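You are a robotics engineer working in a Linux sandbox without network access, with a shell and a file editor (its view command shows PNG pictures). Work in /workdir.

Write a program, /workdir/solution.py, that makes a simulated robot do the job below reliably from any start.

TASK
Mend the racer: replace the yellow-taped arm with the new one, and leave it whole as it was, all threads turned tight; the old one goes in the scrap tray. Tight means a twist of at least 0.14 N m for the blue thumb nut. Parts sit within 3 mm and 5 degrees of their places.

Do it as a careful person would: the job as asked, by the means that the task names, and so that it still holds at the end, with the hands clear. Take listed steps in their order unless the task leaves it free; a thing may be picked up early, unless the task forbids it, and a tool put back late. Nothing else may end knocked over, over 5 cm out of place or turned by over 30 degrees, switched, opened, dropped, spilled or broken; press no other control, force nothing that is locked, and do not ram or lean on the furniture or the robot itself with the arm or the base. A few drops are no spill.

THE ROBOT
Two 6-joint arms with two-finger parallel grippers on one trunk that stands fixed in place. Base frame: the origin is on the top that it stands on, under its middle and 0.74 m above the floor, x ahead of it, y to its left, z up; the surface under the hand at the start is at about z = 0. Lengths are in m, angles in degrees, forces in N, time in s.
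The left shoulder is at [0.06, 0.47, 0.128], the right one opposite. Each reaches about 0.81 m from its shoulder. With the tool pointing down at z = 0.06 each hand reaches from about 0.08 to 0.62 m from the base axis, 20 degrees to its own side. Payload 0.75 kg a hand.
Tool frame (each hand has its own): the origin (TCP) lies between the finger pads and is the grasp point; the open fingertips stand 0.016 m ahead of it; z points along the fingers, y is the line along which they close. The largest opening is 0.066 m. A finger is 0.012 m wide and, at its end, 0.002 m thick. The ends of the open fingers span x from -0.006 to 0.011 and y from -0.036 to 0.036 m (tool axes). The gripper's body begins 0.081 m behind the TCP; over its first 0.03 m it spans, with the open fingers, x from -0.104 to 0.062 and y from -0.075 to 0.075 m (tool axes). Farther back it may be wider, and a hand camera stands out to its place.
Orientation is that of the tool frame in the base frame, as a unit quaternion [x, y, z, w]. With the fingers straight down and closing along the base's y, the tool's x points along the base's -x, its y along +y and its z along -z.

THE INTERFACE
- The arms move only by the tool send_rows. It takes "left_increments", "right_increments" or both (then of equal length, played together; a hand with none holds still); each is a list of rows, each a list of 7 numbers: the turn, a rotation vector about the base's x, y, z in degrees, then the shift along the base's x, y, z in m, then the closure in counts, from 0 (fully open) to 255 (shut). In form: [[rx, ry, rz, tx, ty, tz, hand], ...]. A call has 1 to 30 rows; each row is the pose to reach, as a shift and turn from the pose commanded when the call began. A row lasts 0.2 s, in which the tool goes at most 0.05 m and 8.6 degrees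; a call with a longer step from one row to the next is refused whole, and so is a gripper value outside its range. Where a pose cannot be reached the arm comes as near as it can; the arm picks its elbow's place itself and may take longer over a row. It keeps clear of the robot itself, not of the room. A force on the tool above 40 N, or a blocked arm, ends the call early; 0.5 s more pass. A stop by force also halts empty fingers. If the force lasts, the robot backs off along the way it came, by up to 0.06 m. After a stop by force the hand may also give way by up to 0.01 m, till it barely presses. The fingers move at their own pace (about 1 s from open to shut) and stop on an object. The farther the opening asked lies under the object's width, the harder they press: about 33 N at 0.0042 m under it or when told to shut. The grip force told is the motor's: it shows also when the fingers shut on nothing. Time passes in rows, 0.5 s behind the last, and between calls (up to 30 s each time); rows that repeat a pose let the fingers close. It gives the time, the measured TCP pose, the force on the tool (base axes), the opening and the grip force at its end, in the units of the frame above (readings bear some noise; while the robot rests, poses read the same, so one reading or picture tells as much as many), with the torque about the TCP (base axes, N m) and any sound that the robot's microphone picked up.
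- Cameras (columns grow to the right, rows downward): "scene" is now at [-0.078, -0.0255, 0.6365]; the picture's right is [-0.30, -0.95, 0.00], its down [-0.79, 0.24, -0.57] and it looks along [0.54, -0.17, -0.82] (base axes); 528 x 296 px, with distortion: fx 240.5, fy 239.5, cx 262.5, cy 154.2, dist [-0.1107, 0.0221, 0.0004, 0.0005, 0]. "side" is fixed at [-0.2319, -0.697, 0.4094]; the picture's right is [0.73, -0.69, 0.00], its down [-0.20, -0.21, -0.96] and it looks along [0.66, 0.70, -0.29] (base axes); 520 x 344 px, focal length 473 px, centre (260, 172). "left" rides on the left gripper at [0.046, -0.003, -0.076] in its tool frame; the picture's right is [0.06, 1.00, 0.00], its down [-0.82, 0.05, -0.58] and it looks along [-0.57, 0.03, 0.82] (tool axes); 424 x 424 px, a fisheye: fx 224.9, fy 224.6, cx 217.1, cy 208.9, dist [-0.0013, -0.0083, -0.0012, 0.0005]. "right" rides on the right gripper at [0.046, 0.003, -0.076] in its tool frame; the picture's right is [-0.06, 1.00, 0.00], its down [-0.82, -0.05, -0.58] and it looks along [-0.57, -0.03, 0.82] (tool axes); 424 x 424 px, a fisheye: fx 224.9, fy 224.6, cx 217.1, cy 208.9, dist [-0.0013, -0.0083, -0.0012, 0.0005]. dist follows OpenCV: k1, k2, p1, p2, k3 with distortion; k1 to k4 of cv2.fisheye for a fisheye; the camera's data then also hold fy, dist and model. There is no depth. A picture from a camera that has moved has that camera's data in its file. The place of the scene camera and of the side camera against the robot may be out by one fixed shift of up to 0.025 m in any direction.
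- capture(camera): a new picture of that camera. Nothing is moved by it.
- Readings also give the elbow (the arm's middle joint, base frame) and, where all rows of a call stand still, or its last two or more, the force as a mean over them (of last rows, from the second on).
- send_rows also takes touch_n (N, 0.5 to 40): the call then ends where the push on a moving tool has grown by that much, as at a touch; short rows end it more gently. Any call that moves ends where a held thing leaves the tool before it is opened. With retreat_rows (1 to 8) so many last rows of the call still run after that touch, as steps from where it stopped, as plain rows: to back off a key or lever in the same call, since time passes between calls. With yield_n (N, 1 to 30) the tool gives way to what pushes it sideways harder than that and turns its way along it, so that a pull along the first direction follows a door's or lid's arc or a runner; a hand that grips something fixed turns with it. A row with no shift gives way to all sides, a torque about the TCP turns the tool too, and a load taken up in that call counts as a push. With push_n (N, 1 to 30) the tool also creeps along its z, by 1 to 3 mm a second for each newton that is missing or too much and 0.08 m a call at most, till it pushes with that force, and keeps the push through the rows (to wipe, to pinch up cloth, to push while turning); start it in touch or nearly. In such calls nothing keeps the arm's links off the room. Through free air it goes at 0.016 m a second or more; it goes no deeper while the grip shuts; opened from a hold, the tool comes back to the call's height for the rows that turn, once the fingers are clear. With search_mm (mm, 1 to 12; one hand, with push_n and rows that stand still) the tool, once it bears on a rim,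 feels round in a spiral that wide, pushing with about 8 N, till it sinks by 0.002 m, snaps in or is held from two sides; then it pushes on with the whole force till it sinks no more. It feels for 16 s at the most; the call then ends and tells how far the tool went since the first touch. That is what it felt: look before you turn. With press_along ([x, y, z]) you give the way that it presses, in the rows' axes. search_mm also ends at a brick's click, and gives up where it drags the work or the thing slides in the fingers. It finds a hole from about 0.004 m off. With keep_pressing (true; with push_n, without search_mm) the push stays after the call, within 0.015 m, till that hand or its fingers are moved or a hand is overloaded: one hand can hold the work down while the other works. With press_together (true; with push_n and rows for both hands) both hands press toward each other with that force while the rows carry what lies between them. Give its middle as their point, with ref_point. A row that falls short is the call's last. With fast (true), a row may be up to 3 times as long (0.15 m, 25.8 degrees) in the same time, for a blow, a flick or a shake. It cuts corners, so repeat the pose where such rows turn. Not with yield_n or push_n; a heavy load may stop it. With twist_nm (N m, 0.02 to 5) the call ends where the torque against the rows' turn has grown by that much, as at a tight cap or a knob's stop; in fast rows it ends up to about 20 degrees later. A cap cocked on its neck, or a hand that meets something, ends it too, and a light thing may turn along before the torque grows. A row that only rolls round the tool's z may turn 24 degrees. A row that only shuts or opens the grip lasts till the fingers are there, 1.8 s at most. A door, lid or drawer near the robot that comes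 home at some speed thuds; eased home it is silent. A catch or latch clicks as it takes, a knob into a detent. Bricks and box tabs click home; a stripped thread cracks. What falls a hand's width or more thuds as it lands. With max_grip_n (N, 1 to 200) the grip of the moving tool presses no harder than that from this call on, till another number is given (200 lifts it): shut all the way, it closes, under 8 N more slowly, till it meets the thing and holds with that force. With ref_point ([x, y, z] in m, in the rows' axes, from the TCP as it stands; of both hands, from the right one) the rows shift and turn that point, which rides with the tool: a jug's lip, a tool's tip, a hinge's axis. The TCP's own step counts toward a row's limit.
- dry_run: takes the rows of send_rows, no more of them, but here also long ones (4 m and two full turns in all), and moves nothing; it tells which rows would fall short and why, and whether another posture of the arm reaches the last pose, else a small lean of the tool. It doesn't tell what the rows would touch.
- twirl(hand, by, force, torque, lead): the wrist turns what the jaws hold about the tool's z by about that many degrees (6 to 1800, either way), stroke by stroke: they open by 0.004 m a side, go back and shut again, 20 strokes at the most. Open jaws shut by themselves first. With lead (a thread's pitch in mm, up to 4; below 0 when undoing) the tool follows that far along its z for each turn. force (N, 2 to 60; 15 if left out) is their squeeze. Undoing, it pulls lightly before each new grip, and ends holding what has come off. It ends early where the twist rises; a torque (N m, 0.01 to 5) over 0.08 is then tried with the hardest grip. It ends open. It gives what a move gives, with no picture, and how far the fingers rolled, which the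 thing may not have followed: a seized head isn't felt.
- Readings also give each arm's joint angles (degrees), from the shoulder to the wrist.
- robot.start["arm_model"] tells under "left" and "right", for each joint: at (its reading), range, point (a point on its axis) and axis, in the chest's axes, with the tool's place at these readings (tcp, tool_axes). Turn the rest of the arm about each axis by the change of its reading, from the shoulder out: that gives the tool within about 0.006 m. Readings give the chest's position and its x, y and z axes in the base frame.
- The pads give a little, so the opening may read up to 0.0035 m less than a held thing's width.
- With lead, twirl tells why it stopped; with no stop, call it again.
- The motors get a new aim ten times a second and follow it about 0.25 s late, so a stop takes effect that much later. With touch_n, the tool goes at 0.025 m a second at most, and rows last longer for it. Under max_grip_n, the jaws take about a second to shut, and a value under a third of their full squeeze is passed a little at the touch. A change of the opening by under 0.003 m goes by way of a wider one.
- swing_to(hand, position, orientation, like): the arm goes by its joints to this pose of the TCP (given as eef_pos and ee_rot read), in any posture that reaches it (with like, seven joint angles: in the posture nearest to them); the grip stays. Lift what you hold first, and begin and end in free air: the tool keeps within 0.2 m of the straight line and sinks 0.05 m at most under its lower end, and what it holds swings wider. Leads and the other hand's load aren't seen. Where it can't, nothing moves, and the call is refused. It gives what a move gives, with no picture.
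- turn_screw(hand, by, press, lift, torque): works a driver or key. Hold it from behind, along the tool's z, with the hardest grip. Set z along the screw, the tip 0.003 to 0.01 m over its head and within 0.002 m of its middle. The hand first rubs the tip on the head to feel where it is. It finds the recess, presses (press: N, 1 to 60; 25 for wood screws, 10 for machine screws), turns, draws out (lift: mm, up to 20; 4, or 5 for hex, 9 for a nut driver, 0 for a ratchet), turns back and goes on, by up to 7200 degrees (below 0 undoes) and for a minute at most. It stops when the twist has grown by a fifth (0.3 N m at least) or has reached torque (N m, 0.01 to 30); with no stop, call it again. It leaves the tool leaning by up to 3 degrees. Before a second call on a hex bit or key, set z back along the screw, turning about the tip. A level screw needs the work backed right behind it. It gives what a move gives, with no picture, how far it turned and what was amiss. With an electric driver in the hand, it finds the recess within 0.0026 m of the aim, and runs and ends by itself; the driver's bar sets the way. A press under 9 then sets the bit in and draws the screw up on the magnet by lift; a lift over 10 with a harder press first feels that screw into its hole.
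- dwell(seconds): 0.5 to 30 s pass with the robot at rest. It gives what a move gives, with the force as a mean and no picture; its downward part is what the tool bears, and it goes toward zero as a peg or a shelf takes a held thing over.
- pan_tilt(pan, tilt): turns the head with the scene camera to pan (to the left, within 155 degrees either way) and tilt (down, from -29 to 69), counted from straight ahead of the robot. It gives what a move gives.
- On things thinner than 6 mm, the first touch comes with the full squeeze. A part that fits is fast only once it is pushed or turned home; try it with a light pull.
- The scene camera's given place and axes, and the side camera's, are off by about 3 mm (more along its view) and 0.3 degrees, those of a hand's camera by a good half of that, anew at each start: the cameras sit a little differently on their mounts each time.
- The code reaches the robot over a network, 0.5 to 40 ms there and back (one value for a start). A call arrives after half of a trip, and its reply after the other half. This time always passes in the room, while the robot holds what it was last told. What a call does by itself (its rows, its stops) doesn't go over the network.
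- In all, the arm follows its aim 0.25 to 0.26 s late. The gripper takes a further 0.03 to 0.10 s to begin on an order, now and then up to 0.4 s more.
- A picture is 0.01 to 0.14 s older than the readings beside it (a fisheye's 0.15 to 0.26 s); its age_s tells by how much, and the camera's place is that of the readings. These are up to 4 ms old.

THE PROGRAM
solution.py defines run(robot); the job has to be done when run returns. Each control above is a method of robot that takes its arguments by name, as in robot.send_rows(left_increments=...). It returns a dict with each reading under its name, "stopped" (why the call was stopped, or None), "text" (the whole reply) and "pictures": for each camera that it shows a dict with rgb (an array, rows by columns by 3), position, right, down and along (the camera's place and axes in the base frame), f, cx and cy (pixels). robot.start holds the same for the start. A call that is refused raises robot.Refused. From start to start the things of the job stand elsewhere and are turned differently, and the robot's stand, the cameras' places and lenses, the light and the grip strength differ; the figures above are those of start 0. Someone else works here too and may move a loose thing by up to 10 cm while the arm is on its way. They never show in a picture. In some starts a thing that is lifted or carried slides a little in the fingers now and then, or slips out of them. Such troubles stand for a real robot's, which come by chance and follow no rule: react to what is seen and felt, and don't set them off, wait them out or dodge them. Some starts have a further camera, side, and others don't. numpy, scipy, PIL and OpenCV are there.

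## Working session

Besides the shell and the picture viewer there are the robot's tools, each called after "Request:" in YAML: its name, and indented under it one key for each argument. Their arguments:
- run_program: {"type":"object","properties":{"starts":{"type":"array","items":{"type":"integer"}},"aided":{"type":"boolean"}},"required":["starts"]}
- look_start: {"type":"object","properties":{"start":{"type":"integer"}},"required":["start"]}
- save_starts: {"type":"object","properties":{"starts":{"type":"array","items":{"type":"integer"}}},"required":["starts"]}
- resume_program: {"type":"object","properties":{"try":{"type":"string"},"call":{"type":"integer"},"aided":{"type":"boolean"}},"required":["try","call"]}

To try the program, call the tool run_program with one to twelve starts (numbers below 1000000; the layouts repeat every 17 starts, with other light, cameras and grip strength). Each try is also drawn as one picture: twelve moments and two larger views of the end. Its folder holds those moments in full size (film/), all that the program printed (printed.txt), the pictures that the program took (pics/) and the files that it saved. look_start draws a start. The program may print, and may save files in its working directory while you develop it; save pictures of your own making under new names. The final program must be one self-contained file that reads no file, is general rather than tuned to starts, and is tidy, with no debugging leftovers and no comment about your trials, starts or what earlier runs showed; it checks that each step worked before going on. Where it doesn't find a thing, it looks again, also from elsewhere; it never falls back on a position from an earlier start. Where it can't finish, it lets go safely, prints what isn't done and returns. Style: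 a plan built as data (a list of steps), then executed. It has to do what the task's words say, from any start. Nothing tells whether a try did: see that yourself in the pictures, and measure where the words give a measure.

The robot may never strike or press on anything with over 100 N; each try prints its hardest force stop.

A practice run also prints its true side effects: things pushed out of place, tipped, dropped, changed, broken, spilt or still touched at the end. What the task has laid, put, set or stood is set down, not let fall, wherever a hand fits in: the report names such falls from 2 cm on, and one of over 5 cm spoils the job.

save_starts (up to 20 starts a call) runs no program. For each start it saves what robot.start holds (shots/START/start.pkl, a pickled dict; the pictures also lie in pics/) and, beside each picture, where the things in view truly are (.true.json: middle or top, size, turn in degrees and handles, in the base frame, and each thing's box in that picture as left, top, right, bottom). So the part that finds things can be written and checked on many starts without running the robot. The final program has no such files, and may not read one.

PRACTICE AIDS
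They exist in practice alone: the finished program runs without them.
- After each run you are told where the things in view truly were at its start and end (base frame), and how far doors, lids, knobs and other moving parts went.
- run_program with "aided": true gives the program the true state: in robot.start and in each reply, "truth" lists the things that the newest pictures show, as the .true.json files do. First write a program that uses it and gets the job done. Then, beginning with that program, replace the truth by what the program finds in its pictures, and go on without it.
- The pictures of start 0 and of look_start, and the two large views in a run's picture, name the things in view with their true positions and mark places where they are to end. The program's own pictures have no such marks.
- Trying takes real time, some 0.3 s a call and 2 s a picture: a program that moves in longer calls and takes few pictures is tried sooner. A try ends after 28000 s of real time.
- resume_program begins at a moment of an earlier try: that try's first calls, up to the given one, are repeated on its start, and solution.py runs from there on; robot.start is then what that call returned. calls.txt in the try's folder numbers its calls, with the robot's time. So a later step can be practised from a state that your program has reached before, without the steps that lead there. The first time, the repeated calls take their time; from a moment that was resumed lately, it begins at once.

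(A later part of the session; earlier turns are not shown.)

```bash
cd /workdir && cat main.py && cat job.py
```

```text
from job import *

PLAN = [
    ("find the racer and its taped arm", Job.find_racer, "body"),
    ("find the scrap tray", Job.seek, "tray"),
    ("find the new arm", Job.seek, "new arm"),
    ("take off the canopy", Job.park, "canopy"),
    ("take off the front nut", Job.unscrew, "front nut"),
    ("take off the rear nut", Job.unscrew, "rear nut"),
    ("take off the clamp plate", Job.park, "plate"),
    ("lay the taped arm in the scrap tray", Job.scrap, "old arm"),
    ("put in the new arm", Job.mount, "new arm"),
    *[(f"see that {arm} sits on its pins", Job.mount, arm) for arm in ("arm 1", "arm 2", "arm 3")],
    ("put on the clamp plate", Job.mount, "plate"),
    ("set the front nut on its stud", Job.start_nut, "front nut"),
    ("run the front nut down", Job.run_down, "front nut"),
    ("set the rear nut on its stud", Job.start_nut, "rear nut"),
    ("run the rear nut down", Job.run_down, "rear nut"),
    ("turn the front nut tight", Job.tighten, "front nut"),
    ("turn the rear nut tight", Job.tighten, "rear nut"),
    ("see that the clamp plate still sits right", Job.check_seat, "plate"),
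    ("put on the canopy", Job.snap_on, "canopy"),
    ("take the hand away", Job.withdraw, "body"),
]
TRIES = 6


def carry_out(robot, job, words, action, name):
    """Does one step, and tries it again after a trouble. Tells whether it was done."""
    for _ in range(TRIES):
        try:
            action(job, job.parts[name])
            return True
        except (Trouble, robot.Refused) as trouble:
            reason = str(trouble)
            trace(f"TROUBLE {words}: {trouble}")  # DEV
        with contextlib.suppress(Trouble, robot.Refused):
            job.recover()
    print(f"Could not {words}: {reason}.")
    return False


@devh.guard  # DEV
def run(robot):
    job = Job(robot)
    devh.JOB[0] = job  # DEV
    for number, entry in enumerate(PLAN):
        if not carry_out(robot, job, *entry):
            carry_out(robot, job, *PLAN[-1])
            print("Not done:", "; ".join(words for words, _, _ in PLAN[number:-1]))
            return
        devh.checkpoint(job, entry[0], number + 1)  # DEV
    print("The racer is mended.")
from hand import *
import devh  # DEV

HEADROOM = 76.0
PITCH = 0.8
THREAD = 4.8
STROKE = 320.0
SQUEEZE = 18
HARDEST = 200
TIGHT = 0.14
CELL = 5.0
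GRID = np.moveaxis(np.mgrid[120:520:CELL, -560:560:CELL, BOARD:BOARD + 1], 0, -1)[:, :, 0]


class Job:
    def __init__(self, robot):
        self.hands = [Hand(robot, side) for side in ("right", "left")]
        self.hand, self.parts = self.hands[0], make_parts()
        self.body, self.around = self.parts["body"], surroundings()
        self.bare = np.zeros(GRID.shape[:2], bool)

    # Seeing

    def scene(self, *without):
        return [(p.solids, p.pose) for p in self.parts.values() if p.local is not None and p not in without]

    def arms(self):
        return [part for part in self.parts.values() if part.base is self.body and part.colour == "teal"]

    def locate(self, view, arms):
        """Brings the racer's pose up to date from its body and these arms; tells whether it was seen well."""
        pose = self.body.pose
        solids = self.body.solids + [solid.moved(arm.local) for arm in arms for solid in arm.solids]
        fit = view.fit(solids, pose, self.scene(self.body, *arms), [2, 2, 0.5, 0.2, 0.2, 1],
                       stages=NEAR if arms else NEAR[2:], prior=shift(*pose[:2, 3]) @ turn("z", heading(pose)))
        trace("body", fit, pose)  # DEV
        seen = fit.share > 0.55 and fit.count > (90 if arms else 50)
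        if seen:
            self.body.put(fit.pose, None)
        return seen

    def look(self):
        view = self.hand.look()
        self.locate(view, self.arms())
        if not self.load():
            self.note_ground(view)
        return view

    def inspect(self):
        """Looks down on the racer and measures how each part sits on it."""
        self.open(FULL_GAP)
        for yaw in (35, -35, 100):
            view = self.look_at(self.body.place, 105, yaw)
            if view is not None and self.locate(view, []):
                break
        else:
            raise Trouble("the racer is not seen well")
        for part in self.parts.values():
            if part.base is self.body and not part.small:
                self.track(view, part, [1.5, 1.5, 0.3, 0.3, 0.3, 1.5])
                trace(f"  sits {part.name} {unstep(inv(part.seat) @ part.local)}")  # DEV

    def seated(self, part):
        """Whether the part sits at its place on the racer."""
        if part.base is not self.body:
            return False
        off = inv(part.seat) @ part.local
        return np.linalg.norm(carry(off, part.centre) - part.centre) < 2.5 and np.linalg.norm(unstep(off)[3:]) < 3.5

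    def track(self, view, part, spread=None):
        """Refits a part near its known pose; tells whether it was seen there. A nut's size says little of its distance."""
        if spread is None and part.base is self.body:
            spread = [0.1, 0.1, 2, 0.1, 0.1, 0.1] if part.small else [1.5, 1.5, 1, 1, 1, 2]
        elif spread is None:
            spread = [4, 4, 0.3, 1, 1, 1] if part.small else [4, 4, 4, 3, 3, 5]
        fit = view.fit(part.solids, part.pose, self.scene(part), spread, stages=WIDE)
        trace(part.name, fit, part.pose, part=part)  # DEV
        seen = fit.share > 0.5 and fit.count > 12
        if seen:
            part.put(fit.pose, part.base)
        return seen

    def note_ground(self, view):
        """Marks which of the board's points in sight are bare."""
        points = GRID.reshape(-1, 3)
        uv, rays = view.pixels(points), unit(points - view.eye[:3, 3])
        seen = np.flatnonzero(view.lens.sees(uv) & (rays[:, 2] < -0.6))
        seen = seen[np.isinf(view.cast(self.scene(), uv[seen])[0])]
        u, v = np.round(uv[seen]).astype(int).T
        self.bare.flat[seen] = view.tints()[STUFF["ground"]][v, u]

    def spot(self, view, part, near, radius=np.inf, hint=None):
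        """The best fit of a part in the picture, within a radius around a place, or None."""
        def best_of(rests, radius, count):
            def allowed(places):
                inside = (places[:, 0] > 30) & (places[:, 0] < (550 if part.colour in ("teal", "blue") else 470))
                return inside & (np.linalg.norm(places[:, :2] - near[:2], axis=1) < radius)

            guesses = view.guesses(part.solids, part.colour, rests, others, allowed, count)
            for score, pose in guesses + [(score, hint) for score, _ in guesses[:1] if hint is not None]:
                fit = view.fit(part.solids, pose, others, [8, 8, 10, 10, 10, 10], stages=WIDE)
                fit.merit = fit.share**2 * np.sqrt(fit.count) * (0.5 + score) * (1 if tilt(fit.pose) < 25 else 0.8)
                if fit.share > 0.55 and fit.count > 6 and all(
                        np.linalg.norm(carry(fit.pose, part.centre) - place) > 15 for place in part.not_at):
                    fits.append(fit)
            return max(fits, key=lambda fit: fit.merit, default=None)

        if view is None:
            return None
        others, fits = self.scene(part) * self.hand.calibrated, []
        best = best_of(part.rests, radius, 4)
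        if part.grips and (best is None or best.share < 0.8):
            best = best_of(part.leanings(), min(radius, 170), 12)
        trace(f"spot {part.name} {len(fits)}", best, best and best.pose, part=best and part)  # DEV
        return best

    def look_at(self, place, distance, yaw=0.0, lean=0.0):
        """Looks at a place on the bench from above, leaning out from the shoulder as far as reach demands."""
        outward = place[:2] - self.hand.points[0, :2]
        spot = shift(*place[:2], BOARD) @ turn("z", np.degrees(np.arctan2(outward[1], outward[0])))
        for out in (0, 10, 20, -12, 30, 40, 50):
            for more in (0, -40, 40):
                goal = spot @ turn("y", -out) @ turn("z", yaw + more) @ turn("y", lean) @ DOWN @ shift(-20, 0, -distance)
                if self.can_stand(self.hand, goal, FULL_GAP, 10):
                    self.travel(goal)
                    return self.look() if self.hand.calibrated and self.body.local is not None else self.hand.look()
        return None

    def hand_for(self, place):
        """The working hand, unless the place is too far for it to look at."""
        return min(self.hands, key=lambda hand: max(np.linalg.norm(place[:2] - hand.points[0, :2]), 810) - (hand is self.hand))

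    def gauge(self, nut):
        """Tells from two slanting looks how a nut lies and where; returns whether it was seen."""
        views = [view for yaw in (-60, 60) if (view := self.look_at(nut.place, 85, yaw, -25))]
        lies = [turn("z", yaw) @ rest for rest in nut.rests for yaw in range(0, 360, 30 if 5 < tilt(rest) < 175 else 360)]
        trials = [[view.fit(nut.solids, shift(*(nut.place - carry(lie, nut.centre))) @ lie, self.scene(nut),
                            [6, 6, 3, 0.3, 0.3, 10], stages=WIDE) for view in views] for lie in lies]
        merits = [sum(fit.share for fit in fits) + 0.1 * (k == 0) for k, fits in enumerate(trials)]
        lie, fits = lies[np.argmax(merits)], trials[np.argmax(merits)]
        if len(fits) < 2 or min(fit.share for fit in fits) < 0.5:
            return False
        ways = [unit(carry(fit.pose, nut.centre) - view.eye[:3, 3]) for fit, view in zip(fits, views)]
        across = [np.eye(3) - np.outer(way, way) for way in ways]
        place = np.linalg.solve(sum(across), sum(a @ view.eye[:3, 3] for a, view in zip(across, views)))
        pose = shift(*(place - carry(lie, nut.centre))) @ lie
        above = min((nut.lowest(pose) - level for level in (0, BOARD)), key=abs)
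        nut.put(shift(z=-above * (abs(above) < 4)) @ pose, None)
        trace(f"gauge {above:.1f} {np.round(sorted(merits)[-2:], 2)} {devh.err(nut, nut.pose)}")  # DEV
        return True

    def find(self, part, last):
        """Searches for a part, from where it should be outward, and makes sure of it from close by."""
        before = None if part.local is None else part.pose
        part.base, part.local, part.sure = None, before, False
        places = sorted((np.array([x, y, last[2]]) for x in (170, 330, 440) for y in range(-520, 450, 190)),
                        key=lambda place: np.linalg.norm(place - last))
        for place, yaw in [(last, -40), (last, 70), (last, 160)] + [(place, -20) for place in places]:
            self.use(self.hand_for(place))
            self.open(FULL_GAP)
            fit = self.spot(self.look_at(place, 200, yaw), part, last)
            if fit:
                place = carry(fit.pose, part.centre)
                self.use(self.hand_for(place))
                fit = self.spot(self.look_at(place, 85 + part.size / 3), part, place, 110, fit.pose)
            if fit and fit.share > 0.65:
                part.local = fit.pose @ turn("z", 180 * (part.twofold and fit.pose[:3, 0] @ before[:3, 0] < 0))
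                part.sure = not part.small or self.gauge(part)
                if part.sure:
                    return
                part.local = before
        part.not_at.clear()
        raise Trouble(f"the {part.name} is nowhere to be seen")

    # Getting to know the racer and the arms

    def find_racer(self, body):
        """Finds the racer and its taped arm, and learns the working arm's offsets on it."""
        for hand in self.hands[::-1]:
            hand.swing(hand.resting)
        whole = Part("racer", body_solids() + canopy_solids() + [s for a in SLOTS for s in arm_solids(at=turn("z", a))], "orange")
        for place in np.array([(310, -130), (310, 0), (310, -280)]):
            fit = self.spot(self.look_at(place, 220, -50), whole, place)
            if fit and fit.count > 120:
                break
        else:
            raise Trouble("the racer is nowhere to be seen")
        whole.put(fit.pose, None)
        self.calibrate(whole)
        view = self.hand.look()
        tape = view.tints()[STUFF["yellow"]].astype(np.float32)
        marks = view.pixels(np.array([carry(whole.pose @ turn("z", a), (57.5, 0, 35.6)) for a in SLOTS]))
        yellow = [cv2.getRectSubPix(tape, (7, 7), tuple(uv)).mean() for uv in marks.tolist()]
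        trace(f"tape {yellow}")  # DEV
        if max(yellow) < 0.2:
            raise Trouble("no arm shows yellow tape")
        body.put(whole.pose, None)
        self.around = surroundings(body.place[1], 620)
        for name, slot in zip(("arm 1", "arm 2", "arm 3", "old arm"), np.array(SLOTS)[np.argsort(yellow)]):
            self.parts[name].seat = turn("z", slot)
        self.parts["new arm"].seat = self.parts["old arm"].seat
        for part in self.parts.values():
            if part.seat is not None and part.name != "new arm":
                part.base, part.local, part.sure = body, part.seat, True

    def calibrate(self, racer):
        """Finds the joints' offsets that make the racer stand level and at one place from all sides."""
        hand, sights, mount = self.hand, [], self.hand.mount
        hand.stand, hand.offsets = np.eye(4), np.zeros(6)
        known = None if self.body.local is None else racer.pose
        for distance, yaw, lean in ((150, -50, 0), (120, 50, 15), (100, 130, 0), (95, -10, -10), (135, -90, 10), (170, 0, 0)):
            view = self.look_at(racer.place, distance, yaw, lean)
            if view is None:
                continue
            fits = [view.fit(racer.solids, racer.pose, [], [10, 10, 10, 4, 4, 4], stages=WIDE)]
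            if not sights:
                fits.append(self.spot(view, racer, racer.place, 90) or fits[0])
                fits += [view.fit(racer.solids, fit.pose @ turn("z", 180), [], [3] * 6) for fit in fits]
            fit = max(fits, key=lambda fit: fit.share * fit.count * (known is None or fit.pose[:3, 0] @ known[:3, 0] > 0))
            trace(f"cal {[round(float(f.share), 2) for f in fits]}", fit, racer.pose)  # DEV
            if fit.share < 0.55:
                continue
            sights.append((hand.q, inv(view.eye) @ fit.pose))

            def misfit(x):
                pose = shift(*x[12:15]) @ turn("z", x[15])
                seen = [error(pose, hand.forward(q + x[:6])[0] @ step(x[6:12]) @ mount @ sight) for q, sight in sights]
                return np.r_[(seen / np.repeat([0.4, 0.15], 3)).ravel(), x[:6] / 2.5, x[6:12] / np.repeat([0.3, 0.2], 3), x[14]]

            solved = least_squares(misfit, np.r_[np.zeros(12), fit.pose[:3, 3], heading(fit.pose)])
            x = solved.x
            trace(f"  x {x} cost {solved.cost:.1f}")  # DEV
            hand.offsets, hand.mount = x[:6], step(x[6:12]) @ mount
            racer.local = shift(*x[12:15]) @ turn("z", x[15])
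            if len(sights) == 5:
                break
        if len(sights) < 3:
            raise Trouble("the racer is not seen well enough")
        hand.stand = shift(z=-racer.pose[2, 3]) if known is None else known @ inv(racer.pose)
        racer.local, hand.calibrated = hand.stand @ racer.pose, True
< truncated lines 294-464 >
..., axis=1).max() > 6:
            raise Trouble(f"the {part.name} has slid in the fingers")
        return view

    def lift(self, part):
        """Lifts the gripped part straight off what it sits on."""
        on_racer = np.linalg.norm(part.place - carry(self.body.pose @ part.seat, part.centre)) < 30
        part.put(part.pose, self.hand)
        if part.small:
            self.track(self.look(), part, [2, 2, 0.3, 0.3, 0.3, 0.3])
        self.go(shift(z=part.entry + 8 if on_racer else 12) @ self.hand.pose, 6)
        self.check_hold(part)

    def set_down(self, part, goal, into=None):
        """Lowers the held part onto the board, or into the tray if that is still where it was seen."""
        self.travel(shift(z=35) @ goal @ inv(part.local))
        view = self.check_hold(part)
        if into:
            before = into.pose
            into.sure = self.track(view, into, [4, 4, 1, 0.5, 0.5, 4])
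            if not into.sure:
                raise Trouble(f"the {into.name} is not where it was")
            goal = shift(*(into.pose - before)[:2, 3]) @ goal
        self.settle(shift(z=9) @ goal @ inv(part.local), 2)
        self.go(shift(z=-2) @ goal @ inv(part.local), 5, learn=False)
        pose = part.pose
        if tilt(pose) < 25:
            pose = turn("z", heading(pose)) @ part.rests[0]
            pose = shift(*(part.place - carry(pose, part.centre))) @ pose
        self.let_go(part, shift(z=part.lowest(goal) - part.lowest(pose)) @ pose, None)

    def let_go(self, part, pose, base):
        """Opens, draws back and looks whether the part has stayed at about this pose."""
        part.put(pose, base)
        self.open(part.grips.width + 14)
        self.go(self.hand.pose @ shift(z=-32), 12)
        part.sure = self.track(self.look(), part)

    def recover(self):
        """After a trouble: finds out whether the fingers still hold their part, and draws the hand back."""
        hand = self.hand
        for part in self.load():
            if hand.gap < part.grips.width - 7:
                part.put(part.pose, None)
                part.sure = False
        if not self.load() and hand.closure == 255:
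            self.open(hand.gap + 10)
        if hand.pose[2, 3] < 100:
            self.go(self.raised(hand.pose, HEADROOM - hand.pose[2, 3] - 30), 8)

    # Steps

    def seek(self, part):
        """Finds a loose thing beside the racer."""
        side = 160 if part.name == "tray" else -190
        self.look_at(self.body.place + [-90, side, 0], 200)
        self.find(part, self.body.place + [30, side, 0])

    def relay(self, part, goals, fussy):
        """A route to a place on the board from which the part can be taken on to the goals, or else at least on its side."""
        stops = self.free_poses(part, part.rests[0], range(0, 360, 45), self.body.place, 64)
        way = self.route(part, part.pose, [stop for stop in stops if self.route(part, stop, goals, fussy)], False)
        for rest in part.rests[1:]:
            way = way or self.route(part, part.pose, self.free_poses(part, rest, range(0, 360, 30), self.body.place), False)
        return way

    def refresh(self, part):
        """Makes sure of where a part is before the hand goes for it."""
        if part.small and part.base is None and part.sure:
            part.sure = self.gauge(part)
        if not part.sure:
            self.find(part, part.place)

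    def take(self, part, goals, fussy=True):
        """Gets the part into the fingers so that it can be put at one of the goals, and returns that goal."""
        for _ in range(5):
            held = part.base is self.hand
            self.refresh(part)
            places = goals()
            way = self.route(part, None if held else part.pose, places, fussy)
            if held and way is None:
                self.put_aside(part)
                continue
            if way is None and (detour := self.relay(part, places, fussy)) is None:
                part.sure = part.base is self.body
                break
            hand, grip, goal = way or detour
            trace(f"take {part.name} {hand.side} {way is None} {unstep(part.pose @ grip @ DOWN).round()} {unstep(goal @ grip @ DOWN).round()}")  # DEV
            if not held:
                self.use(hand)
                self.reach_for(part, grip, 10 if part.small else 18)
                self.shut(part)
                self.lift(part)
            if way:
                return goal
            self.set_down(part, goal)
        raise Trouble(f"no grip takes the {part.name} to its place")

    def put_aside(self, part):
        """Lays the held part on the board: upright if the grip allows it, else as it hangs in the fingers."""
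        way = self.route(part, None, self.parking(part), False)
        if way:
            return self.set_down(part, way[2])
        tool = turn("z", heading(self.hand.pose @ DOWN)) @ DOWN
        rest = shift(z=BOARD - min(part.lowest(tool @ part.local), -TIP - 2)) @ tool @ part.local
        goals = [goal for goal in self.free_poses(part, rest, [0], self.body.place) if self.hand.posture(goal @ inv(part.local)) is not None]
        if not goals:
            raise Trouble(f"there is no room to lay the {part.name} aside")
        self.set_down(part, goals[0])
        part.sure = False

    def park(self, part):
        """Takes a part and lays it aside on the board."""
        self.set_down(part, self.take(part, lambda: self.parking(part), False))

    def miss(self, part, seat):
        """How far the part's holes lie from their places."""
        off = carry(part.pose, part.holes) - carry(self.body.pose @ seat, part.holes)
        trace(f"miss {off.round(1).tolist()} f {self.hand.reply[self.hand.side + '_force']}", once=True)  # DEV
        return off

    def line_up(self, part, seat, entry):
        """Holds the part over its pins so that a turn of the shoulder alone sinks it onto them; returns that turn."""
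        hand = self.hand
        for attempt in range(20):
            self.check_hold(part)
            off = self.miss(part, seat).mean(0) - (0, 0, entry - 1)
            lever = carry(part.pose, part.holes).mean(0) - hand.pose[:3, 3]
            jacobian = hand.forward(hand.q + hand.offsets)[1]
            slopes = hand.stand[:3, :3] @ jacobian[:3] + np.radians(np.cross((hand.stand[:3, :3] @ jacobian[3:]).T, lever)).T
            sink = -np.eye(6)[1] / slopes[2, 1]
            beside = (off + slopes @ sink * off[2])[:2]
            askew = np.linalg.norm(np.ptp(self.miss(part, seat)[:, :2], axis=0))
            trace(f"beside {beside} askew {askew:.1f}")  # DEV
            if not 2 < off[2] < 7.5 or np.linalg.norm(beside) > 2.5 or askew > 1.4:
                self.go(shift(*-(slopes @ sink * 4.5)[:2], entry + 3.5) @ self.body.pose @ seat @ inv(part.local), 4)
            elif np.linalg.norm(beside) > part.leeway * (1 + attempt / 15):
                hand.nudge(np.r_[0, 0, 0, np.linalg.solve(slopes[:2, 3:5], -0.8 * beside), 0])
            else:
                return sink * (off[2] + 4.5)
        raise Trouble(f"the {part.name} cannot be lined up")

    def insert(self, part, seat):
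        """Lowers the held part onto its pins or studs; tells whether it went all the way."""
        entry = part.entry - seat[2, 3]
        self.hand.nudge(self.line_up(part, seat, entry))
        self.check_hold(part)
        if self.miss(part, seat)[:, 2].max() > entry - 1.5:
            return False
        for height in np.linspace(entry - 5, -1.5, int(entry / 8) + 2)[1:]:
            self.go(shift(z=height) @ self.body.pose @ seat @ inv(part.local), 3, learn=False)
            self.check_hold(part)
            if self.miss(part, seat)[:, 2].max() > max(height + 4, 2):
                return False
        return True

    def bring(self, part, seats):
        """Takes a part and lowers it onto one of these seats, without letting go; returns that seat."""
        goal = self.take(part, lambda: [self.body.pose @ seat for seat in seats])
        seat = min(seats, key=lambda seat: apart(goal, self.body.pose @ seat))
        for _ in range(3):
            self.travel(shift(z=part.entry + 12 - seat[2, 3]) @ self.body.pose @ seat @ inv(part.local))
            self.hand.sounds.clear()
            if self.insert(part, seat):
                return seat
        self.go(shift(z=12) @ self.hand.pose, 6)
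        self.put_aside(part)
        self.inspect()
        raise Trouble(f"the {part.name} does not go onto its place")

    def leave(self, part, seat):
        """Lets go of a part on the racer and sees that it stays on its seat."""
        self.let_go(part, self.body.pose @ seat, self.body)
        if not part.sure or np.abs(self.miss(part, seat)).max() > 3:
            part.put(part.pose, None)
            raise Trouble(f"the {part.name} has not stayed at its place")
        part.local = seat

    def check_seat(self, part):
        self.inspect()
        if not self.seated(part):
            raise Trouble(f"the {part.name} sits askew")

    def mount(self, part):
        """Puts an arm or the plate in its place, unless it sits there."""
        if not self.seated(part):
            self.leave(part, self.bring(part, [part.seat]))
            self.check_seat(part)

    def snap_on(self, part):
        """Puts the canopy on and pushes till it is heard to snap."""
        if not self.seated(part):
            self.bring(part, [part.seat])
            for depth in (4, 7, 10, 13):
                if "snap" not in self.hand.sounds:
                    self.go(shift(z=-depth) @ self.body.pose @ inv(part.local), 3, learn=False)
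            if "snap" not in self.hand.sounds:
                raise Trouble(f"the {part.name} does not snap on")
            self.leave(part, part.seat)
        self.check_seat(part)

    def start_nut(self, nut):
        """Sets a nut on the end of its stud's thread."""
        self.leave(nut, self.bring(nut, [nut.seat @ shift(z=THREAD) @ turn("z", a) for a in range(0, 360, 45)]))

    def over_stud(self, nut, roll, inset=1.0):
        """The tool's pose around a nut on its stud, with the wrist at this angle."""
        yaw = heading(self.hand.pose @ DOWN) + self.hand.wrist - roll
        return shift(*carry(nut.pose, (0, 0, 42.8 + TIP))) @ turn("z", yaw) @ DOWN @ shift(-inset)

    def straddle(self, nut, roll):
        """Brings the open fingers to just above a nut on its stud."""
        hand, grip, _ = self.route(nut, nut.pose, [nut.pose], True)
        self.use(hand)
        self.travel(nut.pose @ grip @ shift(z=-25))
        self.open(nut.grips.width + 6)
        hand.roll(roll - hand.wrist)
        self.look()
        self.settle(self.over_stud(nut, roll) @ shift(z=-12), 1.5)

    def regrip(self, nut, roll, force, inset=1.0):
        """Opens, rolls the wrist to this angle, measures the nut's height and takes it again, centred on the stud."""
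        hand = self.hand
        self.open(nut.grips.width + 6)
        hand.roll(roll - hand.wrist)
        height = nut.local[2, 3]
        self.track(self.look(), nut)
        trace(f"height {nut.local[2, 3]:.2f} model {height:.2f}")  # DEV
        nut.local = nut.seat @ shift(z=np.clip((height + nut.local[2, 3]) / 2, 0, THREAD))
        goal = self.over_stud(nut, roll, inset)
        trace(f"regrip {error(goal, hand.pose)[:3]}")  # DEV
        if np.linalg.norm(error(goal, hand.pose) * [1, 1, 0.6, 0.5, 0.5, 0]) > 1.3:
            self.settle(goal, 1.3)
        self.shut(nut, force)

    def stroke(self, nut, degrees, force, **options):
        """Turns a nut along its thread; tells whether the whole stroke was made."""
        hand = self.hand
        self.regrip(nut, -degrees / 2, force)
        before = hand.wrist
        whole = hand.roll(degrees, **options)
        nut.local = nut.local @ shift(z=PITCH * (before - hand.wrist) / 360)
        trace(f"stroke {hand.wrist - before:.0f} gap {hand.gap:.1f} mz {hand.twist} {whole}")  # DEV
        return whole

    def unscrew(self, nut):
        """Turns a nut off its thread and lays it aside."""
        if nut.base is self.body:
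            self.straddle(nut, STROKE / 2)
            for strokes in range(1, 15):
                self.stroke(nut, -STROKE, SQUEEZE)
                if strokes * STROKE > 360 * (THREAD / PITCH + 1) and nut.local[2, 3] > THREAD - 1:
                    break
            else:
                raise Trouble(f"the {nut.name} does not come off")
            nut.local = nut.seat @ shift(z=THREAD)
            self.lift(nut)
        self.park(nut)

    def run_down(self, nut):
        """Turns a nut till it bears on the plate."""
        self.straddle(nut, -STROKE / 2)
        for _ in range(12):
            if not self.stroke(nut, STROKE, 26, twist_nm=0.06) and nut.local[2, 3] < 2:
                return self.let_go(nut, nut.pose, self.body)
        raise Trouble(f"the {nut.name} does not run down its stud")

    def tighten(self, nut):
        """Turns a nut on in small steps till the twist, less the wrist's own friction, is well over what is asked."""
        self.straddle(nut, -32)
        hand, twists = self.hand, [0, 0, 0]

        def small_step():
            hand.roll(8)
            return hand.twist

        friction = np.mean([small_step() for _ in range(6)])
        for _ in range(5):
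            self.regrip(nut, -32, HARDEST, inset=2.0)
            trace(f"yaw {devh.yaw(nut)}")  # DEV
            for _ in range(8):
                twists.append(small_step() - friction)
                if hand.gap < nut.grips.width - 4 or sorted(twists)[-3] > 2 * TIGHT:
                    break
            trace(f"twists {friction:.3f} {np.round(twists[-8:], 2)} gap {hand.gap:.1f}")  # DEV
            if sorted(twists)[-3] > 2 * TIGHT:
                break
        self.let_go(nut, nut.pose, self.body)
        trace(f"yaw {devh.yaw(nut)}")  # DEV
        if sorted(twists)[-3] < TIGHT:
            raise Trouble(f"the {nut.name} does not get tight")

    def scrap(self, part):
        """Lays a part into the scrap tray."""
        tray = self.parts["tray"]
        if not tray.sure:
            for held in self.load():
                self.put_aside(held)
            self.find(tray, tray.place)
        floor = shift(*tray.pose[:2, 3], 4) @ turn("z", heading(tray.pose))
        goals = [floor @ shift(x) @ turn("z", yaw) @ shift(-carry(rest, part.centre)[0]) @ rest
                 for rest in part.rests[:2] for x in (0, -16, 16) for yaw in (0, 180, -12, 168, 12, 192)]
        self.set_down(part, self.take(part, lambda: goals, False), tray)
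        if not part.sure:
            self.find(part, part.place)
        if np.any(np.abs(carry(inv(tray.pose) @ part.pose, part.points)[:, :2]) > (86, 42)):
            raise Trouble(f"the {part.name} does not lie in the tray")

    def withdraw(self, _=None):
        """Lays down what is held and takes the hand away from the bench."""
        for part in self.load():
            self.put_aside(part)
        self.go_home()
```

```bash
cd /workdir && sed -n 238,415p job.py
```

```text
            raise Trouble("the racer is not seen well enough")
        hand.stand = shift(z=-racer.pose[2, 3]) if known is None else known @ inv(racer.pose)
        racer.local, hand.calibrated = hand.stand @ racer.pose, True

    def use(self, hand):
        """Lets this hand work and sends the other one aside."""
        if hand is not self.hand:
            self.go_home()
            self.hand = hand
        if not hand.calibrated:
            seated = [s.moved(p.local) for p in self.parts.values() if p.base is self.body for s in p.solids]
            racer = Part("racer", self.body.solids + seated, "orange")
            racer.put(self.body.pose, None)
            self.calibrate(racer)

    def go_home(self):
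        self.travel(self.hand.resting)

    # Planning

    def clearance(self, points, *without, limit=25.0):
        least = limit
        for solids, pose in self.scene(*without) + [(self.around, np.eye(4))]:
            local = carry(inv(pose), points)
            least = min(least, *(solid.distance(local, limit) for solid in solids))
        return least

    def can_stand(self, hand, pose, gap, margin, *without):
        return hand.posture(pose) is not None and self.clearance(carry(pose, gripper_points(gap)), *without) > margin

    def can_serve(self, hand, part, pose, grip, held=False):
        """Whether the hand can hold the part so at this pose, and lift it from there."""
        tool, low = pose @ grip, part.lowest(pose)
        gap = part.grips.width + 8
        points = gripper_points(gap)
        return (carry(tool, points)[:, 2] - 8 * (points[:, 2] < -30)).min() > low + 1 \
            and (held or min(s.distance(carry(grip, points), 5) for s in part.solids) > 0.8) \
            and self.can_stand(hand, tool, gap, 0.5, part) \
            and self.can_stand(hand, shift(z=max(HEADROOM - low, 0) + 5) @ tool, gap, 0.5, part)

    def route(self, part, start, goals, fussy):
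        """The best hand, grip and goal to take a part from start to one of the goals (the earlier, the better).

        With no start, the part is in the fingers and stays so. A fussy route ends with the grip that suits the part best.
        """
        held = start is None
        grips, costs = part.grips.poses, part.grips.costs
        if held:
            grips, costs = inv(part.local)[None], (costs + (apart(grips, inv(part.local)) / 6) ** 2).min(keepdims=True) / 3
        picks, puts = (part.pose if held else start) @ grips, np.reshape(goals, (-1, 1, 4, 4)) @ grips
        leans = [tilt(poses @ DOWN) for poses in (picks, puts)]
        cost = costs * (1 if fussy else 0.1) + (leans[0] / 25) ** 2 + (leans[1] / 25) ** 2 + 0.03 * np.arange(len(goals))[:, None]
        fair = (leans[0] < 56) & (leans[1] < 56) & (costs < (4 if fussy else np.inf))
        options = []
        for hand in [self.hand] if held else self.hands:
            stretches, rolls = zip(*(hand.effort(shift(z=20) @ poses) for poses in (picks, puts)))
            total = cost + abs(rolls[1] - rolls[0]) / 60
            total += sum((np.maximum(s - 0.86, 0) / (0.04 if fussy else 0.07)) ** 2 for s in stretches)
            total += sum(np.maximum(abs(roll) - 145, 0) / 5 for roll in rolls)
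            total += 2 * (hand is not self.hand) + 2 * (not hand.calibrated)
            options += [(total[g, k], hand, g, k) for g, k in np.argwhere(fair & (held | (stretches[0] < 1)) & (stretches[1] < 1))]
        takes = {}
        for _, hand, g, k in sorted(options, key=lambda option: option[0])[:1500]:
            if (hand, k) not in takes:
                takes[hand, k] = held or self.can_serve(hand, part, start, grips[k])
            if takes[hand, k] and self.can_serve(hand, part, goals[g], grips[k], held):
                return hand, grips[k], goals[g]
        return None

    def free_poses(self, part, rest, yaws, near, count=120):
        """Poses in which the part lies on bare board with room around it, the nearest first."""
        room = cv2.distanceTransform(np.uint8(np.pad(self.bare, 1)), cv2.DIST_L2, 3)[1:-1, 1:-1] * CELL
        cells = GRID[::4, ::4][room[::4, ::4] > 15]
        poses = []
        for margin in (32, 20):
            for cell in cells[np.argsort(np.linalg.norm(cells - near, axis=1))]:
                for yaw in yaws if len(poses) < count else ():
                    pose = turn("z", yaw) @ rest
                    pose = shift(*(cell - carry(pose, part.centre))[:2]) @ pose
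                    points = carry(pose, part.points)
                    i, j = np.clip(np.round((points - GRID[0, 0])[:, :2] / CELL).astype(int), 0, np.array(room.shape) - 1).T
                    if room[i, j].min() > margin / 2.5 and self.clearance(points, part, limit=margin) >= margin:
                        poses.append(pose)
        return poses

    def parking(self, part):
        """Where the part can be laid aside, close to the racer."""
        return self.free_poses(part, part.rests[0], heading(part.pose) + np.array([0, 90, -90]), self.body.place)

    # Moving

    def load(self):
        return [part for part in self.parts.values() if part.base is self.hand]

    def go(self, goal, pace=25.0, **options):
        if not self.hand.move(goal, pace, **options):
            raise Trouble(f"a move was stopped: {self.hand.reply['stopped']}")

    def raised(self, pose, dip):
        """The pose at travelling height, drawn in toward the shoulder as far as reach demands."""
        pose = shift(z=max(0, HEADROOM - dip - pose[2, 3])) @ pose
        inward = unit(self.hand.points[0, :2] - pose[:2, 3])
        poses = (shift(*(k * inward)) @ pose for k in range(0, 120, 8))
        return next((p for p in poses if self.hand.posture(p) is not None), pose)

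    def travel(self, goal):
        """Goes to the goal over everything that stands on the bench."""
        hand, here = self.hand, self.hand.pose
        if np.abs(error(goal, here) * [1, 1, 0, 1, 1, 1]).max() > 12:
            points = np.vstack([gripper_points(round(hand.gap))] + [carry(part.local, part.points) for part in self.load()])
            dip = min((points @ pose[2, :3]).min() for pose in hand.sweep(hand.needed(goal)))
            here, over = self.raised(here, dip), self.raised(goal, dip)
            if here[2, 3] > hand.pose[2, 3] + 3:
                self.go(here, 15)
            roll = hand.sense * hand.needed(over)[5] - hand.wrist
            if abs(roll) > 50 and tilt(here @ DOWN) < (3 if self.load() else 12):
                hand.roll(roll)
            if over[2, 3] > goal[2, 3] + 3:
                self.go(over)
        self.go(goal)

    def settle(self, goal, within=1.0, pace=10.0):
        """Goes to the goal and corrects till the readings are within so many mm of it."""
        for _ in range(5):
            self.go(goal, pace)
            if np.linalg.norm(error(goal, self.hand.pose) * [1, 1, 0.6, 0.7, 0.7, 0.7]) < within:
                break

    def open(self, gap):
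        for part in self.load():
            part.put(part.pose, None)
        if abs(self.hand.gap - gap) > 2:
            self.hand.set_gap(min(gap, FULL_GAP))

    def shut(self, part, force=SQUEEZE):
        self.hand.set_gap(0, max_grip_n=force)
        if not -4.5 < self.hand.gap - part.grips.width < 2:
            part.sure = part.base is self.body
            part.not_at += [part.place] * (self.hand.gap < 1 and not part.sure)
            raise Trouble(f"the fingers did not close on the {part.name}")

    def reach_for(self, part, grip, room=18):
        """Brings the open fingers around the part, looking at it on the way."""
        self.travel(part.pose @ grip @ shift(z=-42))
        self.open(part.grips.width + room)
        for back in (20, 0):
            if not self.track(self.look(), part) and part.base is None:
                part.sure = False
                raise Trouble(f"the {part.name} is not where it was")
            self.settle(part.pose @ grip @ shift(z=-back), 1.2 + back / 10)

    def check_hold(self, part):
        """Looks where the part sits in the fingers; it may have slid or turned there."""
        hand, before = self.hand, part.pose
        view = self.look()
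        if hand.gap < part.grips.width - 7:
            raise Trouble(f"the {part.name} has slipped out of the fingers")
        others, axes = self.scene(part), hand.pose[:3, :3]
        fit = view.fit(part.solids, before, others, part.grips.play, axes, WIDE)
        trace(part.name, fit, before, part=part)  # DEV
        if fit.share < (0.55 if part.small else 0.75):
            pads, centre = hand.pose @ shift(3, 0, 12), before @ shift(*part.grips.centre)
            guesses = [pads @ shift(x, 0, z) @ turn("y", a) @ inv(pads) @ before for x, z in ((0, 0), (-5, 0), (5, 0), (0, 5))
                       for a in ([0] if part.small else [0, -15, 15, -35, 35])]
            guesses += [centre @ turn("z", a) @ inv(centre) @ before for a in range(-60, 61, 12) if not part.small]
            spread = [2, 1, 2, 0.3, 0.3, 0.3] if part.small else [4, 1, 4, 3, 10, 8]
            other = max((view.fit(part.solids, guess, others, spread, axes, WIDE) for guess in guesses),
                        key=lambda fit: fit.share * fit.count)
            trace("hold", other, before, part=part)  # DEV
            if other.share > fit.share + 0.1 and other.share * other.count > 1.25 * fit.share * fit.count:
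                fit = other
        if fit.share > 0.45:
            part.put(fit.pose, hand)
        if np.linalg.norm(carry(part.pose, part.points) - carry(before, part.points), axis=1).max() > 6:
            raise Trouble(f"the {part.name} has slid in the fingers")
        return view

    def lift(self, part):
```

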